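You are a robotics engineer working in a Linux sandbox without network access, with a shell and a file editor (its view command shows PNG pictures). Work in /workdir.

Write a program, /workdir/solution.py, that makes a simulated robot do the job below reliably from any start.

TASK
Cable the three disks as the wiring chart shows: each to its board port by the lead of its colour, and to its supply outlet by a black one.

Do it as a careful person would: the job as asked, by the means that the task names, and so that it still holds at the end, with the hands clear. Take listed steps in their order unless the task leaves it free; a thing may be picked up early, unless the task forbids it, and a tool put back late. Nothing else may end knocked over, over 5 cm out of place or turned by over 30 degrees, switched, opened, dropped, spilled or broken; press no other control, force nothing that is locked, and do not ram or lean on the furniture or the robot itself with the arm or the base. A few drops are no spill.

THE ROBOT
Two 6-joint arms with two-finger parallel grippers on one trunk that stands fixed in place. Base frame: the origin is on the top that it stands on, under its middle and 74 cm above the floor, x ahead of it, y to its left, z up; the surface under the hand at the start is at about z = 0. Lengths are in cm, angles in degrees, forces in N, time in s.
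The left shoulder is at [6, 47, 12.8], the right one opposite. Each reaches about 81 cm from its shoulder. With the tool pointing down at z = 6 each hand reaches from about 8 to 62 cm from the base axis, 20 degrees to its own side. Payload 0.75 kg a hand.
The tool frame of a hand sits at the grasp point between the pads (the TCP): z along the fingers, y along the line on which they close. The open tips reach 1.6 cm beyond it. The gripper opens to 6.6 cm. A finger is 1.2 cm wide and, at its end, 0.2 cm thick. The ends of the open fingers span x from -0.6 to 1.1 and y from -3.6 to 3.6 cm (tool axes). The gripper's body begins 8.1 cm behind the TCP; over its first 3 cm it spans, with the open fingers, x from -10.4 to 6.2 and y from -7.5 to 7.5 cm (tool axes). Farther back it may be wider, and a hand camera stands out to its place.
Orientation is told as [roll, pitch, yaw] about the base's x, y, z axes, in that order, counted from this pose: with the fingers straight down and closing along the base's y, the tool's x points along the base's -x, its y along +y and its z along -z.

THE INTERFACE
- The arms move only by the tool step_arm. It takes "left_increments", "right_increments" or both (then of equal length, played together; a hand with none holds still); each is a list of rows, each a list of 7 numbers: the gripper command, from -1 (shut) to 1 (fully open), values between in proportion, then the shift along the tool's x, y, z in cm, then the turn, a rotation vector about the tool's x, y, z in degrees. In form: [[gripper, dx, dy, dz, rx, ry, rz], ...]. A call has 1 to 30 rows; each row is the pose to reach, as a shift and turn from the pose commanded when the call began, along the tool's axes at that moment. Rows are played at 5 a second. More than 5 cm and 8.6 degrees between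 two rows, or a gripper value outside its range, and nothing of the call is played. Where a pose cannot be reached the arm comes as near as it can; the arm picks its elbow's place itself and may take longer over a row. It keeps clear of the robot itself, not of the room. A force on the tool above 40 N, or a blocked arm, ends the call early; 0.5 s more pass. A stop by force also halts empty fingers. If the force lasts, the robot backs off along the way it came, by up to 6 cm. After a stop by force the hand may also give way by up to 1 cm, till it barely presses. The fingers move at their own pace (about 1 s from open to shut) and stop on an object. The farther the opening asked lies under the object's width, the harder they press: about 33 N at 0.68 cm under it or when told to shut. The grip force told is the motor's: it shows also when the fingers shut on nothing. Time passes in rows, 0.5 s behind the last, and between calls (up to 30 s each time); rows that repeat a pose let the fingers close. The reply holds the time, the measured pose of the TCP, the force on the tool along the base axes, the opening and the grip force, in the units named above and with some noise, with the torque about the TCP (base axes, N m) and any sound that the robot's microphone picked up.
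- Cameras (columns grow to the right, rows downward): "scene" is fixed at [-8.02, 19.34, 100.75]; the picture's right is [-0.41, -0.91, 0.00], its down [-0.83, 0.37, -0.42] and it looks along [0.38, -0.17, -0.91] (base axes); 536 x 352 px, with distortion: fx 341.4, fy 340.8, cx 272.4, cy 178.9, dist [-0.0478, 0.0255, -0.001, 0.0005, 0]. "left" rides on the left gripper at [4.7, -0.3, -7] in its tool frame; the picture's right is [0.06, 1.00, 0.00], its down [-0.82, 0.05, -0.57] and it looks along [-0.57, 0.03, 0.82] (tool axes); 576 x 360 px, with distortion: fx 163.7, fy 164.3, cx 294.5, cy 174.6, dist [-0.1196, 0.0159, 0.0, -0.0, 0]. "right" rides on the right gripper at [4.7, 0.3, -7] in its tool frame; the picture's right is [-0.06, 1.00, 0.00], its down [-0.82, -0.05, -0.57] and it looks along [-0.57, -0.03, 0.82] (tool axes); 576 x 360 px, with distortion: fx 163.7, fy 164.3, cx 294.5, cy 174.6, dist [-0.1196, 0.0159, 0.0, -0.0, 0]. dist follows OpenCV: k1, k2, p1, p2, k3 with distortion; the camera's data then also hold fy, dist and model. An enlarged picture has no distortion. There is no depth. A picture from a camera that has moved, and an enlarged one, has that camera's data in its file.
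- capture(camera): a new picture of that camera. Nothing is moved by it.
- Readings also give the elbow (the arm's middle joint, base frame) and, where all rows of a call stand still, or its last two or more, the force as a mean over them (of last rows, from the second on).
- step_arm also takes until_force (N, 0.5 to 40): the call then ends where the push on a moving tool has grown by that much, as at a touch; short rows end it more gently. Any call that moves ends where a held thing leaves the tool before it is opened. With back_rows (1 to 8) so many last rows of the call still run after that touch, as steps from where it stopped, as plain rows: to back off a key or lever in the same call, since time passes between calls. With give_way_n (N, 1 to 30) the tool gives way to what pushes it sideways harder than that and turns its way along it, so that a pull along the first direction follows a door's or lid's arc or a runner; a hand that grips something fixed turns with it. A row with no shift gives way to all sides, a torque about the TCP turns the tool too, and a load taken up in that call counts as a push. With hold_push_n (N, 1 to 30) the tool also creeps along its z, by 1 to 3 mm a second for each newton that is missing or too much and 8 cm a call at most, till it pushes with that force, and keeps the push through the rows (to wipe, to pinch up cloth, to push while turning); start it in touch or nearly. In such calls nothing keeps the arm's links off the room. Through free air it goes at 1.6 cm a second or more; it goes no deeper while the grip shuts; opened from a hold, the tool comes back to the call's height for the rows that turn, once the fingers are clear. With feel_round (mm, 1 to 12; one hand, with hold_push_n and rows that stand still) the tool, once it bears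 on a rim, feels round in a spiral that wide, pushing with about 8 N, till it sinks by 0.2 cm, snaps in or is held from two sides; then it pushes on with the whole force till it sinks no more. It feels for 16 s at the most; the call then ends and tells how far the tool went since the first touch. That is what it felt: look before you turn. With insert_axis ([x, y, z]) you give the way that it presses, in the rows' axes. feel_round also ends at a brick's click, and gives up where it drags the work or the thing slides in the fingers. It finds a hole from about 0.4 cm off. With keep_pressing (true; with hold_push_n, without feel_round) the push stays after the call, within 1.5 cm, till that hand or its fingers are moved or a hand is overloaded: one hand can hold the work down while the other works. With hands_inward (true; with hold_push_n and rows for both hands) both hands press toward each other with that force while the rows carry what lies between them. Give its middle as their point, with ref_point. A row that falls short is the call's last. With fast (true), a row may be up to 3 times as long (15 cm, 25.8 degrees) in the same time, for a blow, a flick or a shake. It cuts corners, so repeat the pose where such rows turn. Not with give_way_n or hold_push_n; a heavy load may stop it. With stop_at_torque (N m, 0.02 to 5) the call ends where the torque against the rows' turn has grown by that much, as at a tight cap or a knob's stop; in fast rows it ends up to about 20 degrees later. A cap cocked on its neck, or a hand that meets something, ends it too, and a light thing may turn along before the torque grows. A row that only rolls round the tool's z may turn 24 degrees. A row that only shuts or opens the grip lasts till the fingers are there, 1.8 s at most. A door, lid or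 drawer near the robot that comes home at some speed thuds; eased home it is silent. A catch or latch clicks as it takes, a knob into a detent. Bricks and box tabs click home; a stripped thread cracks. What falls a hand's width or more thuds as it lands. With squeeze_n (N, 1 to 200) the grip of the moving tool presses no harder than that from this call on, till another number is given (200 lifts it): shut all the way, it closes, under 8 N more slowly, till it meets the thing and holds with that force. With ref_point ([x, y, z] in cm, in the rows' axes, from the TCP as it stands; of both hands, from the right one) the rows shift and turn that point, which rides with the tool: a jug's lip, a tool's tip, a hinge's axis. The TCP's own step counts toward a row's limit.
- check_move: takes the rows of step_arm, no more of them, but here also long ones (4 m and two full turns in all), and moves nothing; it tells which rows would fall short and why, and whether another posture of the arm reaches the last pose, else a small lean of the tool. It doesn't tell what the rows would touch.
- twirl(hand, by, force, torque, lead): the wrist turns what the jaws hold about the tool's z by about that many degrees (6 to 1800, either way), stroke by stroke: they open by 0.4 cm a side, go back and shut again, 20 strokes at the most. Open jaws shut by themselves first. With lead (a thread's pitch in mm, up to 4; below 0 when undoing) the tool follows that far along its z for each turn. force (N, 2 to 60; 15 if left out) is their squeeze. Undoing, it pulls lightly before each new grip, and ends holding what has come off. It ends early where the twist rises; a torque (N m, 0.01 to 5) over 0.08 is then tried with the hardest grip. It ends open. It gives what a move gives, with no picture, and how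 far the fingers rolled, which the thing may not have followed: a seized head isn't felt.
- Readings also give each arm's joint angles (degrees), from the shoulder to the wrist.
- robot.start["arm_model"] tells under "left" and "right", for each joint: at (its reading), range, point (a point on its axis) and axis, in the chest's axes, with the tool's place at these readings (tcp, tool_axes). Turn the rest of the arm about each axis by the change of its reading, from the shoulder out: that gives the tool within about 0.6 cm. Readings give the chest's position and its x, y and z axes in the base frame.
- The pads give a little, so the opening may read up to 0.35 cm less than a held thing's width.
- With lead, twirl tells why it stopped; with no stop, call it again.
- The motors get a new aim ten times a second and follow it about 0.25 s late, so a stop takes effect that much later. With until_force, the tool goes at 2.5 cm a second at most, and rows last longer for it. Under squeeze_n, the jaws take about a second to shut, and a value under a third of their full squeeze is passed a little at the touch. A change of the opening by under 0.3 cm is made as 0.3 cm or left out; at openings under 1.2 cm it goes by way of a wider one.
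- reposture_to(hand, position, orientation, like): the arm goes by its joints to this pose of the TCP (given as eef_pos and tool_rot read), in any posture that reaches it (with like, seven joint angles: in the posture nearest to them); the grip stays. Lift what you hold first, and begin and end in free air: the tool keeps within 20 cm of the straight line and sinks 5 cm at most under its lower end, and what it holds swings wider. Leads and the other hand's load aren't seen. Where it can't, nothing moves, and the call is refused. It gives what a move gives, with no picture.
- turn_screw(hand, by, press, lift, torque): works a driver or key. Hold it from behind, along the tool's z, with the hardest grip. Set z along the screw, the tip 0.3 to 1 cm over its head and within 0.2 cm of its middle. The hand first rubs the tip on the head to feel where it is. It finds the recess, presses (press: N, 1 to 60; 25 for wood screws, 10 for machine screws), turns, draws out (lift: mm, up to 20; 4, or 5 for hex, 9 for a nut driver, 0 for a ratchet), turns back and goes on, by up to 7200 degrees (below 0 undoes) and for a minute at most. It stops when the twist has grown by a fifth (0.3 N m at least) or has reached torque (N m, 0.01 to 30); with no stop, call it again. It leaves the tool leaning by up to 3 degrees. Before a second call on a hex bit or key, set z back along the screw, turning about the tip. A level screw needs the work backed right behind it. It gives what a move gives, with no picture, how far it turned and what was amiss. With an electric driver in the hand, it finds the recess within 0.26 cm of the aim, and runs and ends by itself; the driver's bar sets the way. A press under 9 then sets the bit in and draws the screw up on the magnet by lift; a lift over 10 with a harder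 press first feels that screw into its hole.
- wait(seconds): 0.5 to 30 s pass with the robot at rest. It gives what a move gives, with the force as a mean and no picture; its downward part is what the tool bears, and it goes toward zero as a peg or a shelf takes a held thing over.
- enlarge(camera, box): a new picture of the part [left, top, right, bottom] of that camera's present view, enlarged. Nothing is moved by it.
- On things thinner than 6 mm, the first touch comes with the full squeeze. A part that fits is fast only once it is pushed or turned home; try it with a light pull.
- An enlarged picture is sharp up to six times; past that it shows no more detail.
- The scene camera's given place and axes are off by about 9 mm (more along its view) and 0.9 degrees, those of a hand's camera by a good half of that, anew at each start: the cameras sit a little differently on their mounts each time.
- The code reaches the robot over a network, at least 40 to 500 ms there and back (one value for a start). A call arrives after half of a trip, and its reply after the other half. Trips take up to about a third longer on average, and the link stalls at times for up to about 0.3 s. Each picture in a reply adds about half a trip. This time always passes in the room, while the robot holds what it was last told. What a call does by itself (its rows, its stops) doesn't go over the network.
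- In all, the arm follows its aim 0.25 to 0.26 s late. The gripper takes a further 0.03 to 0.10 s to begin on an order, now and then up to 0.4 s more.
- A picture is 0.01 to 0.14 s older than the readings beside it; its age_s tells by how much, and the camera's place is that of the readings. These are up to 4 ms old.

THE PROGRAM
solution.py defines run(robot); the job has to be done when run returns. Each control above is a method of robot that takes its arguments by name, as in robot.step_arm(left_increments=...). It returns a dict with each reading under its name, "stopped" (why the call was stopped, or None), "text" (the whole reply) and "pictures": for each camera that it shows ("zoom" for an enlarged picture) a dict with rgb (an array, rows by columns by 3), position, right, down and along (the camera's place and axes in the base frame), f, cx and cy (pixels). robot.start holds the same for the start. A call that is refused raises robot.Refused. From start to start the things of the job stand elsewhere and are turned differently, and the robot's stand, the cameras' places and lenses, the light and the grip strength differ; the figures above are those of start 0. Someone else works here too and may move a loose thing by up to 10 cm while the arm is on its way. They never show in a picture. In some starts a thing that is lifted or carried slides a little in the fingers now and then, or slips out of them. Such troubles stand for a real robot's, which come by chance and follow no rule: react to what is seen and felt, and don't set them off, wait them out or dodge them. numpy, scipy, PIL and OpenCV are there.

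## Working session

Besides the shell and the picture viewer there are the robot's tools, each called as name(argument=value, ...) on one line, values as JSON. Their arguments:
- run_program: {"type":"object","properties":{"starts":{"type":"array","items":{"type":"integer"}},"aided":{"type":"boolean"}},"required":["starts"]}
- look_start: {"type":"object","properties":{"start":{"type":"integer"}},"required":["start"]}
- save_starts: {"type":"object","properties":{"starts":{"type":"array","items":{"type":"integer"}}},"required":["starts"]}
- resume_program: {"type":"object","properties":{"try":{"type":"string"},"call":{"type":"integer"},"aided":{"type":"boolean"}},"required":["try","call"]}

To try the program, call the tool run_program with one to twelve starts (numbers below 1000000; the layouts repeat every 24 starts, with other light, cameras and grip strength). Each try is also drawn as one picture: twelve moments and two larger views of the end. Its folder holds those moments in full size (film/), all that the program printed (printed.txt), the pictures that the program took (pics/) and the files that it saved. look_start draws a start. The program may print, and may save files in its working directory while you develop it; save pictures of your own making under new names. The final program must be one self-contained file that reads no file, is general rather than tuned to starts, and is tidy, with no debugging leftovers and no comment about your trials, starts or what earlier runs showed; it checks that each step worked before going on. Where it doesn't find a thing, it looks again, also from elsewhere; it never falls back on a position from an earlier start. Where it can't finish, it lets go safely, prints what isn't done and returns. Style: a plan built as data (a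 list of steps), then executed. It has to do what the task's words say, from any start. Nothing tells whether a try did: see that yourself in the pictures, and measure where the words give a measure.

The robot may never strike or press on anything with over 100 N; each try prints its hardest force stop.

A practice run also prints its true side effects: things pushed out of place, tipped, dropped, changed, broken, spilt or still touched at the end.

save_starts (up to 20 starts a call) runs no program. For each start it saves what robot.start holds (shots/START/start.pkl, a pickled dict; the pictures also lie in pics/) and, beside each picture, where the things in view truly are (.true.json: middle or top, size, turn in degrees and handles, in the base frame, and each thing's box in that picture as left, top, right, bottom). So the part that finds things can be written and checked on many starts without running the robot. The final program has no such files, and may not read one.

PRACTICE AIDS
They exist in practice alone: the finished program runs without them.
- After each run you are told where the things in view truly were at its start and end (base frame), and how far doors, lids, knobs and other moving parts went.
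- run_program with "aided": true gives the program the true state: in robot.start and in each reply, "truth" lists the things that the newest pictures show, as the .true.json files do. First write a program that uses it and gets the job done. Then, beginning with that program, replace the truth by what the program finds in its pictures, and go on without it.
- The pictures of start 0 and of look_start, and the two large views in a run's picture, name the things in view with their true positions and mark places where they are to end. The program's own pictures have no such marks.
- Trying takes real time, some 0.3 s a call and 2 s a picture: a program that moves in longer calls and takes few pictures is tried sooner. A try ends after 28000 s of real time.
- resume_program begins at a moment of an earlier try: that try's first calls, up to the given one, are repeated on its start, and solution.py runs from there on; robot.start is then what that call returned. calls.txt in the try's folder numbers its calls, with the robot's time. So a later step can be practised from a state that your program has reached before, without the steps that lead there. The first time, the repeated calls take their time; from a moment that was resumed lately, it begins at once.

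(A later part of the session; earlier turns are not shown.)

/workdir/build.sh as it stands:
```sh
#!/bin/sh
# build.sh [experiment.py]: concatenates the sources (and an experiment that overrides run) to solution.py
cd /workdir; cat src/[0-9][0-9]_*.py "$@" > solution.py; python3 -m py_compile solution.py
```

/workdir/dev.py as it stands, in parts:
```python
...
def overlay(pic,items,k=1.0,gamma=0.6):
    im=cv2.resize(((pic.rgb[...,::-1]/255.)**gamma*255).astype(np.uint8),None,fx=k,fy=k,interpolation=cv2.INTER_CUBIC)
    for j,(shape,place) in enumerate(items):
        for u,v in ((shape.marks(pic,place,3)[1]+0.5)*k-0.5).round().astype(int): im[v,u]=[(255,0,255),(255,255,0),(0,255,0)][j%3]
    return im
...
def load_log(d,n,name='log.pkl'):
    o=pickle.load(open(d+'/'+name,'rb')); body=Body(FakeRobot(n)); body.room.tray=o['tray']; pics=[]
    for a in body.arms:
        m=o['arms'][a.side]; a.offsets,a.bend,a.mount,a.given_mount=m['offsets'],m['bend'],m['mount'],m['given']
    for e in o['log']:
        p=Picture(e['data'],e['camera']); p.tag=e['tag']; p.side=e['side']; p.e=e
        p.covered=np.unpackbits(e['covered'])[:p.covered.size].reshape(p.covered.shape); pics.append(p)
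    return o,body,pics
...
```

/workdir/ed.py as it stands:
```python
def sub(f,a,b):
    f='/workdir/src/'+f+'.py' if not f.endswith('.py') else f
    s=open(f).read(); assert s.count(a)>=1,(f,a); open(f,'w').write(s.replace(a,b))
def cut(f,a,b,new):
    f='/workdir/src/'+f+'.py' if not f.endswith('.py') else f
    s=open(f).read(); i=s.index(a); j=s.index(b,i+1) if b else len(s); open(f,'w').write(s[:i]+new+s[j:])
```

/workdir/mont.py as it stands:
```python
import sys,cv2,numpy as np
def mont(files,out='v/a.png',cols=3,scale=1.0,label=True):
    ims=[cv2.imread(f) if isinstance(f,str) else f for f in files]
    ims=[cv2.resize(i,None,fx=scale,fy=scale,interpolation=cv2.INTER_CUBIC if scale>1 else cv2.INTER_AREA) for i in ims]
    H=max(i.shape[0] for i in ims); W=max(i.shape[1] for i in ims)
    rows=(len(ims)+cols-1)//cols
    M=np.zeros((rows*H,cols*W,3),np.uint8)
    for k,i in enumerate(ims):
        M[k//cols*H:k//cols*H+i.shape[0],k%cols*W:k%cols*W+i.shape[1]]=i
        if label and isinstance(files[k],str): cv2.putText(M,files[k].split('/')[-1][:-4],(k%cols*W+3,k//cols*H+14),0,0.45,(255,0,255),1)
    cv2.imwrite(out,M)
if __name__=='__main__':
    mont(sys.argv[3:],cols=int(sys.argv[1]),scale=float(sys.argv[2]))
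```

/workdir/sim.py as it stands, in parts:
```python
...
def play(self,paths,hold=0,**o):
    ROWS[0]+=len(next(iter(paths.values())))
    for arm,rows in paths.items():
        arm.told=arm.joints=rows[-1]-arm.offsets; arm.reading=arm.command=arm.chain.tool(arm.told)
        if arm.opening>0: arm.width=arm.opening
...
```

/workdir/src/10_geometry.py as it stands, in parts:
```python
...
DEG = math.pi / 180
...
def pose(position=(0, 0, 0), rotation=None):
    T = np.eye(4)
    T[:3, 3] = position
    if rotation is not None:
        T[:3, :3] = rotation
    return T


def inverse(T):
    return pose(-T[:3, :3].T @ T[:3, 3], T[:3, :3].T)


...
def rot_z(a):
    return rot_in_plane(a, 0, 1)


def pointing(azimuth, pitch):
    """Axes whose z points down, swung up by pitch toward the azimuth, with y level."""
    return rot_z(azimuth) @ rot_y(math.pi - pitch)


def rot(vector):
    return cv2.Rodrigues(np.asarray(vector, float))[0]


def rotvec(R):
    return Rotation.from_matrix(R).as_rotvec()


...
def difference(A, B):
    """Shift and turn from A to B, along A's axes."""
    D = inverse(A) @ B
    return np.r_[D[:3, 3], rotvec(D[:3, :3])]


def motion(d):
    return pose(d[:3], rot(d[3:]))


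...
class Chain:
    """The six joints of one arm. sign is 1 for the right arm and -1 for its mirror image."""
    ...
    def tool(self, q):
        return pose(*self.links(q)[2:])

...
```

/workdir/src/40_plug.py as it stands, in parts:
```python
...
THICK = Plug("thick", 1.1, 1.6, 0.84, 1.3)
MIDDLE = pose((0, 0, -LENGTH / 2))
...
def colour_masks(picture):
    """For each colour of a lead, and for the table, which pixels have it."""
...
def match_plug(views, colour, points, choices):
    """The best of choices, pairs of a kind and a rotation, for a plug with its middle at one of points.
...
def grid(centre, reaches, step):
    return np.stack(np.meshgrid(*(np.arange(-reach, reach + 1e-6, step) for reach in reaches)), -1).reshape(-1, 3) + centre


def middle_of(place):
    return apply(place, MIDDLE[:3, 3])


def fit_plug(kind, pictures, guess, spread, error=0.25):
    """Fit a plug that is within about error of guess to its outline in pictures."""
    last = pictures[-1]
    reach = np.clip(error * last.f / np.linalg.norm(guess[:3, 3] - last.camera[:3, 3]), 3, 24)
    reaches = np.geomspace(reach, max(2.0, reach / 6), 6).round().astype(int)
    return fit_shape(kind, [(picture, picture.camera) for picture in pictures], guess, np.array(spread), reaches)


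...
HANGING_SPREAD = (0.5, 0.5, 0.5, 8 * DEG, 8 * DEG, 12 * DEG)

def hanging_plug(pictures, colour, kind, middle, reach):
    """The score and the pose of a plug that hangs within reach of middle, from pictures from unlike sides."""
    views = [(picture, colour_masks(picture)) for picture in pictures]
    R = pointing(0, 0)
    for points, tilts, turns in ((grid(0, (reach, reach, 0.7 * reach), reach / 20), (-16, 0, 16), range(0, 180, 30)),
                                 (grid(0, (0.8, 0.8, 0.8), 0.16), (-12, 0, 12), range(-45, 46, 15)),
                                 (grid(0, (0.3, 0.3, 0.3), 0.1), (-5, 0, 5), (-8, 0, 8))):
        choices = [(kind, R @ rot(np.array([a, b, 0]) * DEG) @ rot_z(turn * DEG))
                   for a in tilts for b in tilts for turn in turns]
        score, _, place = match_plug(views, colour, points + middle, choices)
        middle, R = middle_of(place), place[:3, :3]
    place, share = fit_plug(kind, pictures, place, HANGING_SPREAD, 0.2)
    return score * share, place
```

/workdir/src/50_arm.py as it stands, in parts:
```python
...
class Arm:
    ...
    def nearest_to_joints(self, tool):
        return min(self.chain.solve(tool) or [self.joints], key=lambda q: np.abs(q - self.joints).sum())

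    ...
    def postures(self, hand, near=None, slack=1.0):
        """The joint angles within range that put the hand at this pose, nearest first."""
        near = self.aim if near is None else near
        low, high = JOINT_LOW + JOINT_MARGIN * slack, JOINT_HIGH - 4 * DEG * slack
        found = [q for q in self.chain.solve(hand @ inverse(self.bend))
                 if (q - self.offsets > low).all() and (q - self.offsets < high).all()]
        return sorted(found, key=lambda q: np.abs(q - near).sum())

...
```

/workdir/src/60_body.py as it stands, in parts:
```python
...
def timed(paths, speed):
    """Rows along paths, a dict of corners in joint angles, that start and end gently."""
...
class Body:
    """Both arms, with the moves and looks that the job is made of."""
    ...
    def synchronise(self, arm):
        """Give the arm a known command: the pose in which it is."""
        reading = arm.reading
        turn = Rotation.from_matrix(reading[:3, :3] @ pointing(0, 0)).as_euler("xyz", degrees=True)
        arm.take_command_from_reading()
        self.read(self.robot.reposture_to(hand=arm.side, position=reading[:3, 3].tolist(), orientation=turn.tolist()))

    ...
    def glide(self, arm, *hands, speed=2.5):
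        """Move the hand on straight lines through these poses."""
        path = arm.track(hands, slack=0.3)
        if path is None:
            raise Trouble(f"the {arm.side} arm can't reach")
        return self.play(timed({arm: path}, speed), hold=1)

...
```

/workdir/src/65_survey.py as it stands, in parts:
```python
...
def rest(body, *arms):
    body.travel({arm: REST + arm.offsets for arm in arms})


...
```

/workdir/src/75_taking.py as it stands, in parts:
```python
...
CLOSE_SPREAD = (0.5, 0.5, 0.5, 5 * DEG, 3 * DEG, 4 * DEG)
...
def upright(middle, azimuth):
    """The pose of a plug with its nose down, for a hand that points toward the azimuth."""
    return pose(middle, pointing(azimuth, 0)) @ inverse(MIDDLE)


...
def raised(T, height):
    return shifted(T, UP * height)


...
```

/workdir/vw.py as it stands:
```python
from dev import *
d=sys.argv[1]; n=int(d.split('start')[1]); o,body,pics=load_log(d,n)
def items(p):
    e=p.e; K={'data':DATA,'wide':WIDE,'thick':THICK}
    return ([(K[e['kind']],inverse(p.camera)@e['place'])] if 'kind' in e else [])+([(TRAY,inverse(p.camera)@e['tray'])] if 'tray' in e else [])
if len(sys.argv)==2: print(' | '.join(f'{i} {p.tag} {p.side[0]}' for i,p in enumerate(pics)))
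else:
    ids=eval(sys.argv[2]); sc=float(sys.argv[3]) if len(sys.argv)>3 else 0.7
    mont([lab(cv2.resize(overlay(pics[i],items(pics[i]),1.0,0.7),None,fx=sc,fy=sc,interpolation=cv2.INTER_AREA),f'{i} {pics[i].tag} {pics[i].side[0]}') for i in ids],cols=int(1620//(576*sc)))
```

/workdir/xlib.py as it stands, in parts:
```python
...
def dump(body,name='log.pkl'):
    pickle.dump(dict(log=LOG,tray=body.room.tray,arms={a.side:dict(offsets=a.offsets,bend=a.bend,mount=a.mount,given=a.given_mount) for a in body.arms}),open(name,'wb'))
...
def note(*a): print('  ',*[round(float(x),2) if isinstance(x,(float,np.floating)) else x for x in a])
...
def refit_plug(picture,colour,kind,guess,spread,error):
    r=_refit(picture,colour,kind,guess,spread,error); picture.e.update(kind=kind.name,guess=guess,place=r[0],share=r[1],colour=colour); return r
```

View /workdir/v/a.png

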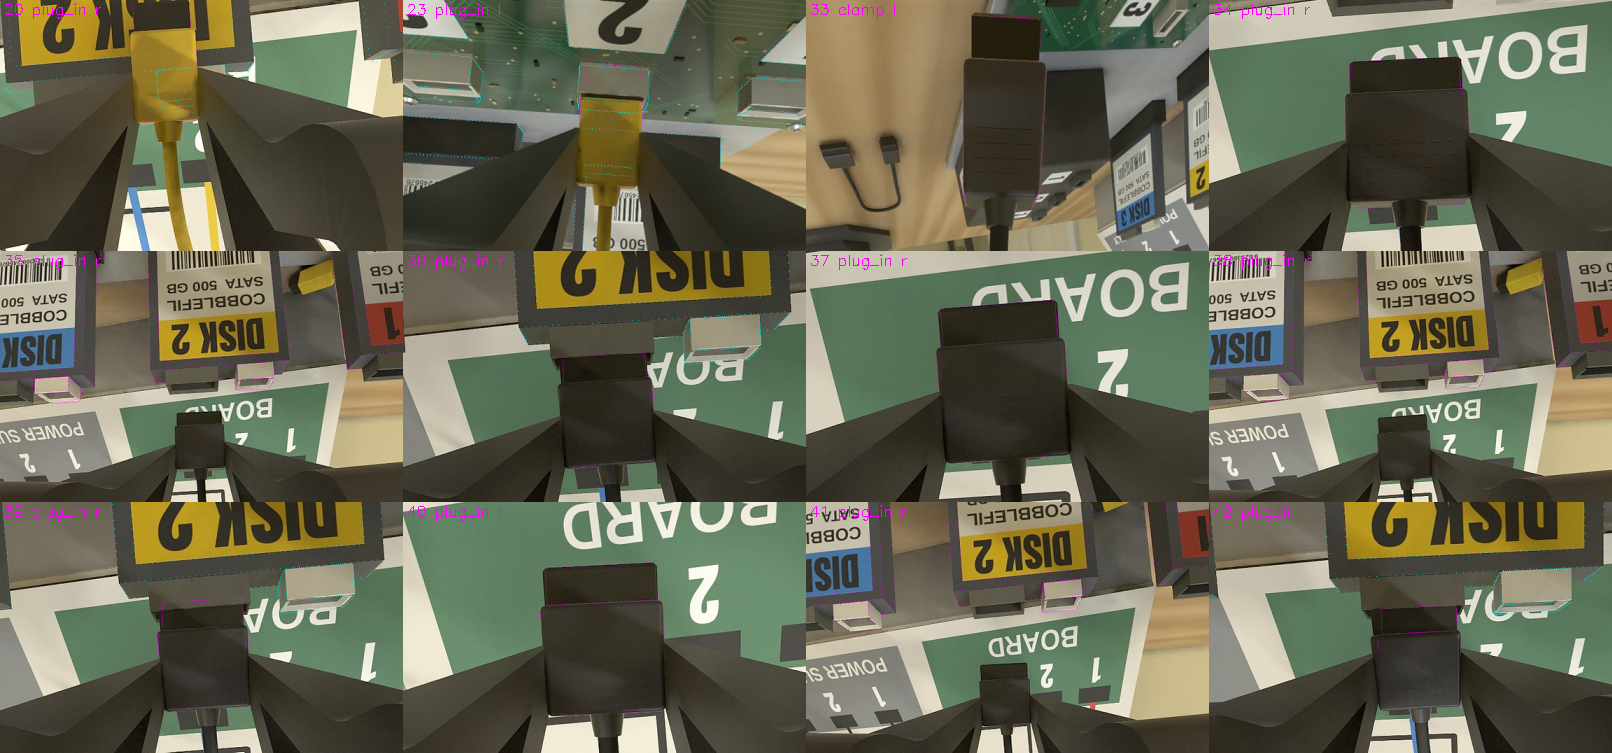

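```bash
cd /workdir && cat > x7.py <<'E'
def run(robot):
    body=Body(robot); L,R=body.arms; data=[]
    for arm in body.arms: body.synchronise(arm)
    rest(body,L)
    arm=R
    def log(reply):
        data.append(dict(cmd=arm.nearest_to_joints(arm.command),q=arm.joints,read=arm.nearest_to_joints(arm.reading),F=np.array(reply['right_contact_force']),T=np.array(reply['right_torque']),sh=arm.chain.shoulder))
        note(arm.reading[:3,3],data[-1]['F'],data[-1]['T'],(data[-1]['cmd']-data[-1]['q'])/DEG)
    try:
        H=pose((25,-13,14),pointing(0,50*DEG)); arm.opening=1.0
        body.play(timed({arm:np.array([arm.aim,arm.postures(H)[0]])},3),hold=1)
        log(body.glide(arm,raised(H,-5)))
        for k in range(1,9):
            G=raised(H,-5-k*0.6); r=body.play({arm:np.array([arm.postures(G)[0]])},hold=2); log(r)
            if r['right_contact_force'][2]>22: break
        q=arm.aim
        for j,d in ((0,1),(0,-1),(3,4),(3,-4),(5,4),(5,-4),(4,2),(2,1),(1,-1)):
            e=np.zeros(6); e[j]=d*DEG; log(body.play({arm:np.array([q+e])},hold=2))
        print(r['text'])
        body.glide(arm,H)
    except Trouble as e: print(e)
    pickle.dump(data,open('k.pkl','wb'))
E
./build.sh xlib.py x7.py
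```

```text
(no output)
```

run_program(starts=[0,9], aided=true)

```text
start 0: the program ran to its end; ended at 32 s after 20 calls; force stops 0; side effects: none; picture: runs/023_start0/film.png
truly, at the start (base frame, cm): red data lead middle [11.9, 16.0, 0.2]; red data plug middle [11.5, 6.5, 0.4], turned 102.0 degrees; red data plug middle [16.2, 7.5, 0.4], turned 102.0 degrees; black power lead middle [15.4, -26.2, 0.3]; black power plug middle [12.4, -17.1, 0.4], turned -86.0 degrees; black power plug middle [17.2, -16.8, 0.6], turned -86.0 degrees; yellow data lead middle [33.0, 27.6, 0.2]; yellow data plug middle [27.8, 19.7, 0.4], turned 71.0 degrees; yellow data plug middle [32.3, 18.1, 0.4], turned 71.0 degrees; black power lead middle [35.9, -38.6, 0.3]; black power plug middle [30.0, -31.2, 0.4], turned -66.0 degrees; black power plug middle [34.3, -29.2, 0.6], turned -66.0 degrees; blue data lead middle [42.3, 29.7, 0.2]; blue data plug middle [38.9, 21.8, 0.4], turned 96.0 degrees; blue data plug middle [43.7, 21.0, 0.4], turned 71.0 degrees; black power lead middle [43.3, -35.7, 0.3]
truly, at the end (base frame, cm): red data lead middle [11.9, 16.0, 0.2]; red data plug middle [11.5, 6.5, 0.4], turned 102.0 degrees; red data plug middle [16.2, 7.5, 0.4], turned 102.0 degrees; black power lead middle [15.4, -26.2, 0.3]; black power plug middle [12.4, -17.1, 0.4], turned -86.0 degrees; black power plug middle [17.2, -16.8, 0.6], turned -86.0 degrees; yellow data lead middle [33.0, 27.6, 0.2]; yellow data plug middle [27.8, 19.7, 0.4], turned 71.0 degrees; yellow data plug middle [32.3, 18.1, 0.4], turned 71.0 degrees; black power lead middle [35.9, -38.6, 0.3]; black power plug middle [30.0, -31.2, 0.4], turned -66.0 degrees; black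 power plug middle [34.3, -29.2, 0.6], turned -66.0 degrees; blue data lead middle [42.3, 29.7, 0.2]; blue data plug middle [38.9, 21.8, 0.4], turned 96.0 degrees; blue data plug middle [43.7, 21.0, 0.4], turned 71.0 degrees; black power lead middle [43.3, -35.7, 0.3]
   [ 25.17 -12.57   9.39] [0.4 1.6 5.3] [-0.16 -0.01 -0.27] [ 0.25 -0.38  0.35 -0.24  0.35  0.27]
   [ 25.18 -12.61   8.86] [0.5 3.5 4.4] [-0.15 -0.06 -0.29] [ 0.25 -0.22  0.3  -0.27  0.39  0.28]
   [ 25.21 -12.61   8.45] [0.8 2.8 6.9] [-0.2  -0.13 -0.27] [ 0.25 -0.03  0.24  0.08  0.24  0.2 ]
   [ 25.35 -12.43   8.41] [ 0.7  4.6 12.5] [-0.27 -0.21 -0.25] [ 0.25  0.47  0.45  0.62 -0.09  0.33]
   [ 25.49 -12.15   8.39] [ 0.6  4.  18.1] [-0.29 -0.19 -0.28] [ 0.25  1.09  0.64  1.25 -0.22  0.56]
   [ 25.58 -11.96   8.38] [-0.8  3.6 24.5] [-0.37 -0.28 -0.35] [ 0.25  1.63  0.9   1.56 -0.53  0.5 ]
   [ 24.99 -11.64   8.39] [ 1.7 -1.6 21.8] [-0.02 -0.21  0.19] [ 0.35  1.63  0.9   1.56 -0.53  0.5 ]
   [ 26.2  -12.33   8.36] [-0.5  3.8 25.2] [-0.2  -0.19 -0.12] [ 0.01  1.63  0.9   1.56 -0.53  0.5 ]
   [ 25.36 -12.43   8.39] [ 1.1 -1.8 33.5] [-0.08 -0.5   0.43] [ 0.25  2.23  0.9   4.06 -1.13  0.7 ]
   [ 25.99 -11.54   8.35] [-0.4  3.8 17.1] [-0.2  -0.28 -0.35] [ 0.15  0.63  0.9   0.76 -0.63  0.4 ]
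   [ 25.7  -11.93   8.39] [ 0.7 -1.8 24.7] [-0.14 -0.34  0.42] [ 0.15  1.33  0.8   3.16 -0.83  1.  ]
   [ 25.67 -11.98   8.34] [ 1.4 -1.  24.6] [-0.15 -0.4   0.19] [ 0.15  1.33  0.8   2.86 -0.83 -0.1 ]
   [ 25.72 -12.81   8.37] [ 1.   1.6 21.8] [-0.03  0.    0.18] [ 0.15  1.23  0.8   1.56 -0.38  0.3 ]
   [ 25.66 -12.29   8.36] [ 0.5 11.5 30. ] [-0.4  -0.42 -0.41] [ 0.15  1.43  1.8   2.26 -1.53  0.6 ]
   [ 25.4  -12.08   8.43] [ 0.3  4.4 11.4] [-0.3  -0.45 -0.13] [ 0.15 -0.27  0.3   1.36 -0.43  0.4 ]
t: 17.2
left_eef_pos: [32.68, 41.15, 26.96]
left_tool_rot: [-2.2, -9.4, 0.2]
left_contact_force: [6.9, -3.3, 4.9]
left_mean force: [7.6, -2.95, 5.08]
left_torque: [0.06, 0.2, 0.02]
left_gripper_width: 6.6
left_grasp_force: 0.0
left_joint angles: [12.3, -22.1, 0.0, 104.8, 0.1, 87.7, 12.2]
left_elbow: [0.41, 48.21, 42.79]
right_eef_pos: [25.58, -11.96, 8.38]
right_tool_rot: [3.9, -51.9, -1.7]
right_contact_force: [-0.8, 3.6, 24.5]
right_mean force: [0.78, 3.9, 24.11]
right_torque: [-0.37, -0.28, -0.35]
right_gripper_width: 1.01
right_grasp_force: 0.1
right_joint angles: [83.5, 12.2, 0.0, 120.1, -64.7, 59.1, 124.8]
right_elbow: [7.4, -34.89, 40.91]
right joints allow a turn about the tool's z of: [50.0, -300.0]
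chest position: [-0.0, -0.01, 12.8]
chest axes: [[1.0, 0.0, 0.0002], [0.0, 1.0, -0.0001], [-0.0002, 0.0001, 1.0]]

start 9: the program ran to its end; ended at 25 s after 18 calls; force stops 0; side effects: none; picture: runs/023_start9/film.png
truly, at the start (base frame, cm): red data lead middle [11.5, 28.4, 0.2]; red data plug middle [11.8, 18.9, 0.4], turned 107.0 degrees; red data plug middle [16.4, 20.2, 0.4], turned 107.0 degrees; black power lead middle [5.4, -18.1, 0.3]; black power plug middle [5.7, -8.6, 0.4], turned -106.0 degrees; black power plug middle [10.3, -9.9, 0.6], turned -107.0 degrees; yellow data lead middle [29.2, 30.2, 0.4]; yellow data plug middle [23.5, 22.1, 0.4], turned 168.0 degrees; yellow data plug middle [28.5, 21.0, 0.4], turned 104.0 degrees; black power lead middle [25.3, -33.0, 0.3]; black power plug middle [25.8, -23.5, 0.4], turned -108.0 degrees; black power plug middle [30.4, -25.0, 0.6], turned -108.0 degrees; blue data lead middle [36.4, 31.3, 0.3]; blue data plug middle [39.8, 22.4, 0.4], turned 130.0 degrees; blue data plug middle [43.9, 25.1, 0.4], turned 171.0 degrees; black power lead middle [37.2, -33.9, 0.3]
truly, at the end (base frame, cm): red data lead middle [11.5, 28.4, 0.2]; red data plug middle [11.8, 18.9, 0.4], turned 107.0 degrees; red data plug middle [16.4, 20.2, 0.4], turned 107.0 degrees; black power lead middle [5.4, -18.1, 0.3]; black power plug middle [5.7, -8.6, 0.4], turned -106.0 degrees; black power plug middle [10.3, -9.9, 0.6], turned -107.0 degrees; yellow data lead middle [29.2, 30.2, 0.4]; yellow data plug middle [23.5, 22.1, 0.4], turned 168.0 degrees; yellow data plug middle [28.5, 21.0, 0.4], turned 104.0 degrees; black power lead middle [25.3, -33.0, 0.3]; black power plug middle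 [25.8, -23.5, 0.4], turned -108.0 degrees; black power plug middle [30.4, -25.0, 0.6], turned -108.0 degrees; blue data lead middle [36.4, 31.3, 0.3]; blue data plug middle [39.8, 22.4, 0.4], turned 130.0 degrees; blue data plug middle [43.9, 25.1, 0.4], turned 171.0 degrees; black power lead middle [37.2, -33.9, 0.3]
   [ 25.16 -12.91   9.6 ] [0.8 1.3 4.6] [-0.19 -0.08 -0.28] [ 0.35  0.19 -0.04 -0.54  0.05  0.46]
   [ 25.29 -12.72   9.42] [-0.1  0.9  9.8] [-0.25 -0.11 -0.29] [ 0.25  0.46  0.22  0.13 -0.21  0.57]
   [ 25.39 -12.48   9.42] [ 0.  0. 16.] [-0.25 -0.13 -0.29] [ 0.25  0.94  0.46  0.68 -0.45  0.69]
   [ 25.5  -12.24   9.41] [-0.1  3.6 23.5] [-0.31 -0.14 -0.34] [ 0.15  1.64  0.67  1.22 -0.59  0.62]
   [ 24.97 -11.94   9.42] [-0.3 -1.6 23.1] [-0.27 -0.13 -0.36] [ 0.35  1.54  0.67  1.32 -0.49  0.62]
   [ 26.2  -12.49   9.43] [-1.7 -2.6 22.8] [-0.15  0.   -0.1 ] [ 0.01  1.54  0.67  1.62 -0.39  0.32]
   [ 25.33 -12.34   9.41] [ 1.8 -0.9 33. ] [-0.1  -0.27  0.4 ] [ 0.15  1.84  0.87  4.52 -0.79  0.32]
   [ 25.98 -11.64   9.36] [ 0.8  3.7 15. ] [-0.12 -0.03 -0.16] [ 0.15  0.34  0.77  0.82 -0.39  0.22]
   [ 25.7  -11.98   9.43] [-0.6 -1.2 24. ] [ 0.01 -0.14  0.46] [ 0.15  1.04  0.87  3.12 -0.59  0.82]
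   [ 25.65 -12.03   9.38] [ 0.  -1.4 23.6] [-0.02 -0.22  0.34] [ 0.15  1.04  0.87  2.82 -0.59  0.52]
   [ 25.75 -12.91   9.41] [ 0.9  6.4 20.9] [0.05 0.15 0.25] [ 0.15  1.04  0.67  1.82 -0.14  0.52]
   [ 25.65 -12.54   9.39] [ 1.2  9.9 30.2] [-0.33 -0.15 -0.38] [ 0.15  1.44  1.17  2.72 -1.29  0.42]
   [ 25.34 -12.31   9.42] [-1.2 -1.   8.7] [-0.29 -0.37 -0.09] [ 0.05 -0.36 -0.03  1.42 -0.29  0.42]
t: 12.3
left_eef_pos: [32.82, 41.51, 26.93]
left_tool_rot: [-1.8, -9.1, 0.4]
left_contact_force: [8.8, -3.0, 6.4]
left_mean force: [9.23, -2.98, 6.57]
left_torque: [0.06, 0.39, 0.01]
left_gripper_width: 6.59
left_grasp_force: 0.0
left_joint angles: [11.7, -21.8, 0.0, 104.6, -0.2, 88.0, 11.9]
left_elbow: [0.5, 48.09, 42.91]
right_eef_pos: [25.5, -12.24, 9.41]
right_tool_rot: [3.3, -51.7, -1.4]
right_contact_force: [-0.1, 3.6, 23.5]
right_mean force: [0.1, 2.71, 22.03]
right_torque: [-0.31, -0.14, -0.34]
right_gripper_width: 0.91
right_grasp_force: 0.0
right_joint angles: [83.6, 10.5, 0.0, 119.8, -63.2, 60.2, 122.4]
right_elbow: [7.3, -35.68, 41.19]
right joints allow a turn about the tool's z of: [50.0, -290.0]
chest position: [0.0, 0.0, 12.79]
chest axes: [[1.0, 0.0, 0.0002], [0.0, 1.0, -0.0001], [-0.0002, 0.0001, 1.0]]
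```

```bash
cd /workdir; cat > t9.py <<'E'
from dev import *
for n in (0,9):
    D=pickle.load(open(f'runs/023_start{n}/k.pkl','rb')); ch=Chain(D[0]['sh'],1); X=[];Y=[]
    for d in D:
        q=d['read']; T=ch.tool(q); J=np.array([np.r_[(ch.tool(q+e)[:3,3]-T[:3,3])/100,rotvec(ch.tool(q+e)[:3,:3]@T[:3,:3].T)]/1e-5 for e in np.eye(6)*1e-5])
        Y.append(-J@np.r_[d['F'],d['T']]); X.append(d['cmd']-q)
    X,Y=np.array(X),np.array(Y)
    for j in range(6):
        k,c=np.polyfit(X[:,j],Y[:,j],1); print(n,j,round(k,1),round(c,2),'rms',np.std(Y[:,j]-k*X[:,j]-c).round(2),(X[:,j]/DEG).round(1),Y[:,j].round(1),sep=' ')
E
python3 t9.py
```

```text
0 0 140.3 -0.61 rms 0.54 [ 0.3  0.3  0.2  0.2  0.2  0.2  0.2 -0.   0.2  0.1  0.1  0.1  0.1  0.1  0.1] [ 0.1 -0.2  0.  -0.4 -0.3 -0.6  0.7 -0.8  0.3 -0.6  0.2  0.5 -0.2 -1.7 -0.6]
0 1 224.9 2.88 rms 1.03 [-0.3 -0.1  0.2  0.6  1.2  1.7  1.7  1.7  2.2  0.7  1.4  1.5  1.4  1.5 -0.2] [ 1.8  1.6  2.4  4.5  6.6  8.9  8.   9.3 12.1  6.4  9.   9.   7.9 11.2  4.1]
0 2 305.5 1.8 rms 0.9 [0.3 0.2 0.1 0.3 0.6 0.9 0.9 0.8 0.8 0.8 0.8 0.7 0.8 1.7 0.3] [ 1.7  2.1  2.5  4.4  5.5  6.9  5.   7.3  7.7  5.3  5.4  5.7  5.7 10.7  4. ]
0 3 48.0 1.35 rms 0.55 [-0.3 -0.3  0.   0.7  1.3  1.6  1.6  1.6  4.1  0.8  3.1  2.9  1.5  2.2  1.4] [0.6 0.7 1.1 1.9 2.5 3.1 2.8 3.3 4.4 2.3 3.3 3.3 2.9 4.7 2. ]
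0 4 72.4 -0.83 rms 0.56 [ 0.3  0.3  0.2 -0.1 -0.2 -0.6 -0.7 -0.6 -1.2 -0.7 -1.  -0.8 -0.4 -1.6 -0.5] [-0.4 -0.1 -0.5 -0.7 -1.3 -2.  -2.2 -1.7 -3.1 -1.4 -2.5 -2.5 -1.6 -1.4 -0.7]
0 5 14.0 0.02 rms 0.12 [ 0.2  0.3  0.2  0.2  0.4  0.4  0.4  0.3  0.6  0.4  0.9 -0.2  0.4  0.5  0.4] [-0.1 -0.1 -0.   0.1  0.1  0.1  0.1  0.1  0.3 -0.   0.4  0.3  0.1  0.1  0.2]
9 0 142.3 -0.5 rms 0.48 [ 0.3  0.2  0.2  0.1  0.3 -0.   0.1  0.1  0.1  0.1  0.1  0.1  0.1] [ 0.3  0.1  0.3 -0.4  0.6  0.   0.4 -0.3 -0.4 -0.1 -1.2 -1.2 -0.1]
9 1 241.1 2.4 rms 1.53 [ 0.4  0.6  1.1  1.7  1.8  1.6  1.9  0.5  1.2  1.2  1.2  1.6 -0.2] [ 1.5  3.3  5.6  8.5  8.2  8.2 12.   5.6  8.9  8.7  7.8 11.   2.9]
9 2 387.4 1.86 rms 0.98 [-0.1  0.   0.4  0.6  0.5  0.6  0.8  0.7  0.7  0.7  0.6  1.  -0. ] [ 1.4  2.5  3.8  6.8  5.1  4.8  8.1  4.9  5.7  5.5  7.2 10.4  1.6]
9 3 43.2 1.25 rms 0.59 [-0.5  0.2  0.7  1.3  1.4  1.7  4.6  0.8  3.2  2.9  1.8  2.8  1.3] [0.6 1.1 1.8 3.  2.4 2.3 4.4 2.1 3.1 3.1 3.2 4.5 1.1]
9 4 75.8 -0.83 rms 0.57 [-0.  -0.2 -0.5 -0.6 -0.5 -0.5 -0.9 -0.5 -0.7 -0.7 -0.2 -1.2 -0.4] [-0.5 -1.  -1.6 -1.7 -2.5 -2.3 -2.7 -0.9 -1.9 -2.  -0.5 -1.4 -1.2]
9 5 -1.0 0.1 rms 0.12 [0.5 0.5 0.7 0.5 0.5 0.2 0.2 0.2 0.8 0.4 0.5 0.3 0.4] [-0.   0.   0.   0.  -0.   0.1  0.3  0.   0.3  0.2  0.1  0.   0.2]
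```

```bash
cd /workdir && python3 vw.py runs/022_start5 "range(24,29)" 0.9
```

```text
(no output)
```

View /workdir/v/a.png

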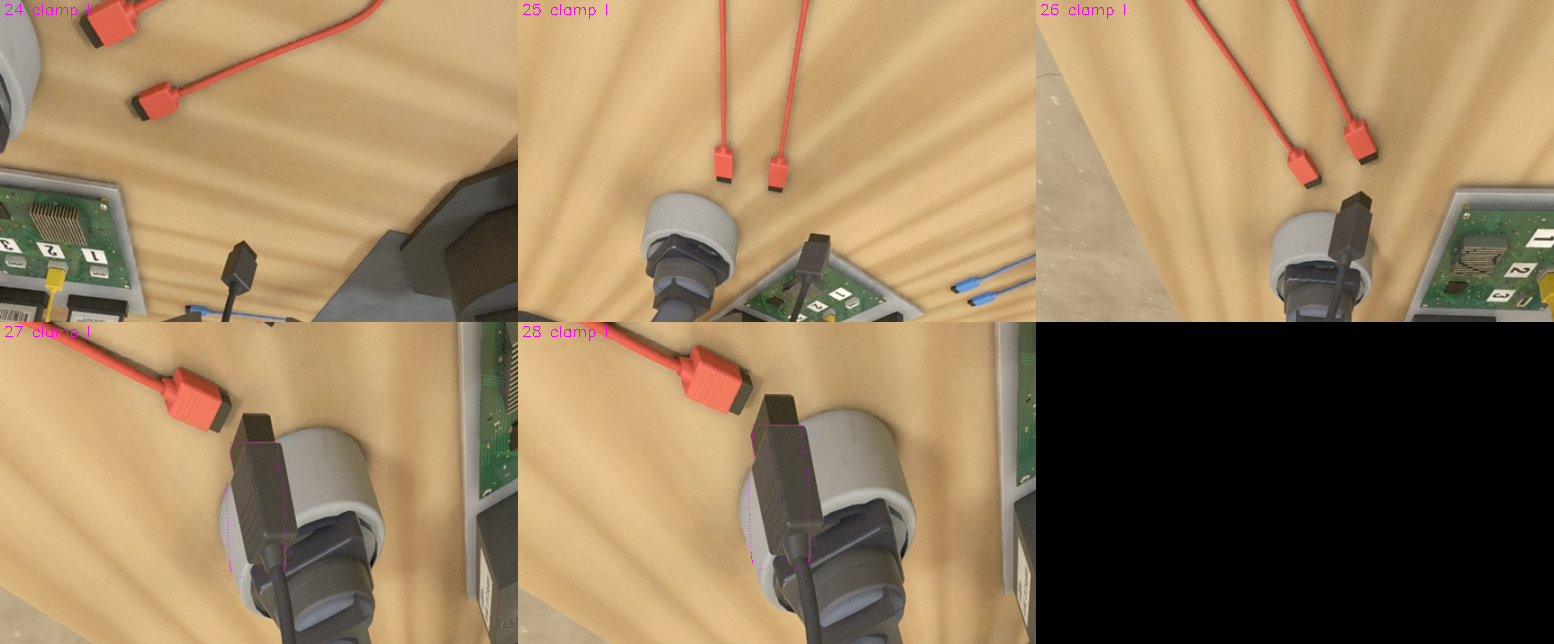

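```bash
cd /workdir && python3 - <<'E'
from ed import *
cut('40_plug','def hanging_plug',None,'''def hanging_plug(pictures, colour, kind, guess, reach):
    """The score and the pose of a plug that hangs within reach of guess, from pictures from unlike sides."""
    views, place = [(picture, colour_masks(picture)) for picture in pictures], guess
    for points, tilts, turns in ((grid(0, (reach, reach, 0.8 * reach), reach / 20), (-18, 0, 18), (-15, 15)),
                                 (grid(0, (0.8, 0.8, 0.8), 0.16), (-12, 0, 12), (-15, 0, 15)),
                                 (grid(0, (0.3, 0.3, 0.3), 0.1), (-5, 0, 5), (-8, 0, 8))):
        choices = [(kind, place[:3, :3] @ rot(np.array([a, b, 0]) * DEG) @ rot_z(turn * DEG))
                   for a in tilts for b in tilts for turn in turns]
        score, _, place = match_plug(views, colour, points + middle_of(place), choices)
    place, share = fit_plug(kind, pictures, place, HANGING_SPREAD, 0.2)
    return score * share, place
''')
E
cat > t8.py <<'E'
from dev import *
ims=[]
for d,n,ids,mid,az in (('runs/022_start5',5,(24,25,26),(-1.84,18,11),130),('runs/021_start0',0,(25,26,27),(13.26,6,11),90),('runs/022_start0',0,(27,28),(13.26,12,11),90)):
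    o,body,pics=load_log(d,n); g=upright(np.array(mid),(az-180)*DEG)
    for pair in list(itertools.combinations(ids,2))+([ids] if len(ids)>2 else []):
        t=time.time(); sc,pl=hanging_plug([pics[i] for i in pair],'black',THICK,g,6.0); print(pair,round(sc,2),middle_of(pl)-mid,difference(g,pl)[3:]/DEG,round(time.time()-t,1))
    p=pics[ids[-1]+1]; new,sh=refit_plug(p,'black',THICK,pl,CLOSE_SPREAD,1.5); print(sh,difference(pl,new)/np.r_[1,1,1,DEG,DEG,DEG])
    ims.append(overlay(p,[(THICK,inverse(p.camera)@new)]))
mont(ims,cols=3)
E
python3 t8.py
```

```text
(24, 25) 0.34 [2.35 0.52 2.65] [-22.14  -8.    -4.82] 0.8
(24, 26) 0.34 [2.57 0.6  2.77] [-18.64   3.39   6.98] 0.7
(25, 26) 0.19 [2.97 0.13 2.37] [-4.79 35.52 33.59] 0.7
(24, 25, 26) 0.29 [2.54 0.59 2.62] [-11.74   3.12   6.84] 1.0
0.3611111111111111 [ 0.03 -0.    0.13  1.18  1.17 -0.36]
(25, 26) 0.3 [3.03 0.24 2.87] [-13.25 -11.94   9.78] 0.5
(25, 27) 0.26 [ 3.02 -0.23  2.82] [ -5.51 -11.64 -27.  ] 0.7
(26, 27) 0.32 [ 2.25 -1.83  1.26] [-21.43  14.56  16.4 ] 0.7
(25, 26, 27) 0.42 [ 3.13 -0.09  2.63] [-13.19  -5.97 -10.85] 0.8
0.88 [-0.27  0.05  0.31 -2.35  1.21 -0.22]
(27, 28) 0.29 [ 3.51 -0.47  2.41] [-14.45  -6.29   1.13] 0.7
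0.8783783783783784 [-0.39 -0.48 -0.46 -1.21  1.56 -8.73]
```

```bash
cd /workdir && python3 - <<'E'
from ed import *
cut('40_plug','def hanging_plug',None,'''def hanging_plug(pictures, colour, kind, guess, reach):
    """The score and the pose of a plug that hangs within reach of guess, from pictures from unlike sides."""
    views, place = [(picture, colour_masks(picture)) for picture in pictures], guess
    for points, tilt in ((grid(0, (reach, reach, 0.8 * reach), reach / 20), 18), (grid(0, (0.8, 0.8, 0.8), 0.16), 10)):
        choices = [(kind, place[:3, :3] @ rot(np.array([a, b, 0.0]) * tilt * DEG)) for a in (-1, 0, 1) for b in (-1, 0, 1)]
        score, _, place = match_plug(views, colour, points + middle_of(place), choices)
    fits = [fit_plug(kind, pictures, place @ MIDDLE @ motion(np.array([0, 0, 0, *turn]) * DEG) @ inverse(MIDDLE), HANGING_SPREAD, 0.3)
            for turn in itertools.product((-7, 7), (-7, 7), (-22, 0, 22))]
    place, share = fit_plug(kind, pictures, max(fits, key=lambda fit: fit[1])[0], HANGING_SPREAD, 0.15)
    return score * share, place
''')
E
sed -i 's/ims.append(overlay(p,\[(THICK,inverse(p.camera)@new)\]))/ims+=[overlay(pics[i],[(THICK,inverse(pics[i].camera)@pl)])[120:,150:450] for i in ids]/; s/cols=3/cols=5/' t8.py; python3 t8.py
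```

```text
(24, 25) 0.53 [2.35 0.56 2.53] [-20.71  -9.44 -18.53] 0.6
(24, 26) 0.21 [0.24 0.21 4.5 ] [-37.28   4.07  24.03] 0.6
(25, 26) 0.42 [2.62 0.53 2.5 ] [-14.75   1.66 -17.28] 0.8
(24, 25, 26) 0.46 [2.62 0.56 2.51] [-13.89   0.57 -16.95] 1.1
0.7407407407407407 [-0.04 -0.07  0.06  2.12 -0.78  0.09]
(25, 26) 0.45 [3.1  0.01 2.77] [-14.05  -1.77  -9.63] 0.7
(25, 27) 0.74 [ 3.12 -0.24  2.63] [-14.28   1.66 -13.04] 0.6
(26, 27) 0.33 [ 2.24 -1.81  1.28] [-21.69   8.48   3.55] 0.6
(25, 26, 27) 0.52 [ 3.12 -0.24  2.62] [-14.06   1.4  -13.19] 0.8
0.9324324324324325 [-0.13  0.05  0.16 -0.88  1.77 -1.58]
(27, 28) 0.55 [ 3.47 -0.38  2.33] [-15.04   1.86 -15.51] 0.9
0.9577464788732394 [-0.43 -0.54 -0.61  0.52 -1.09  1.55]
```

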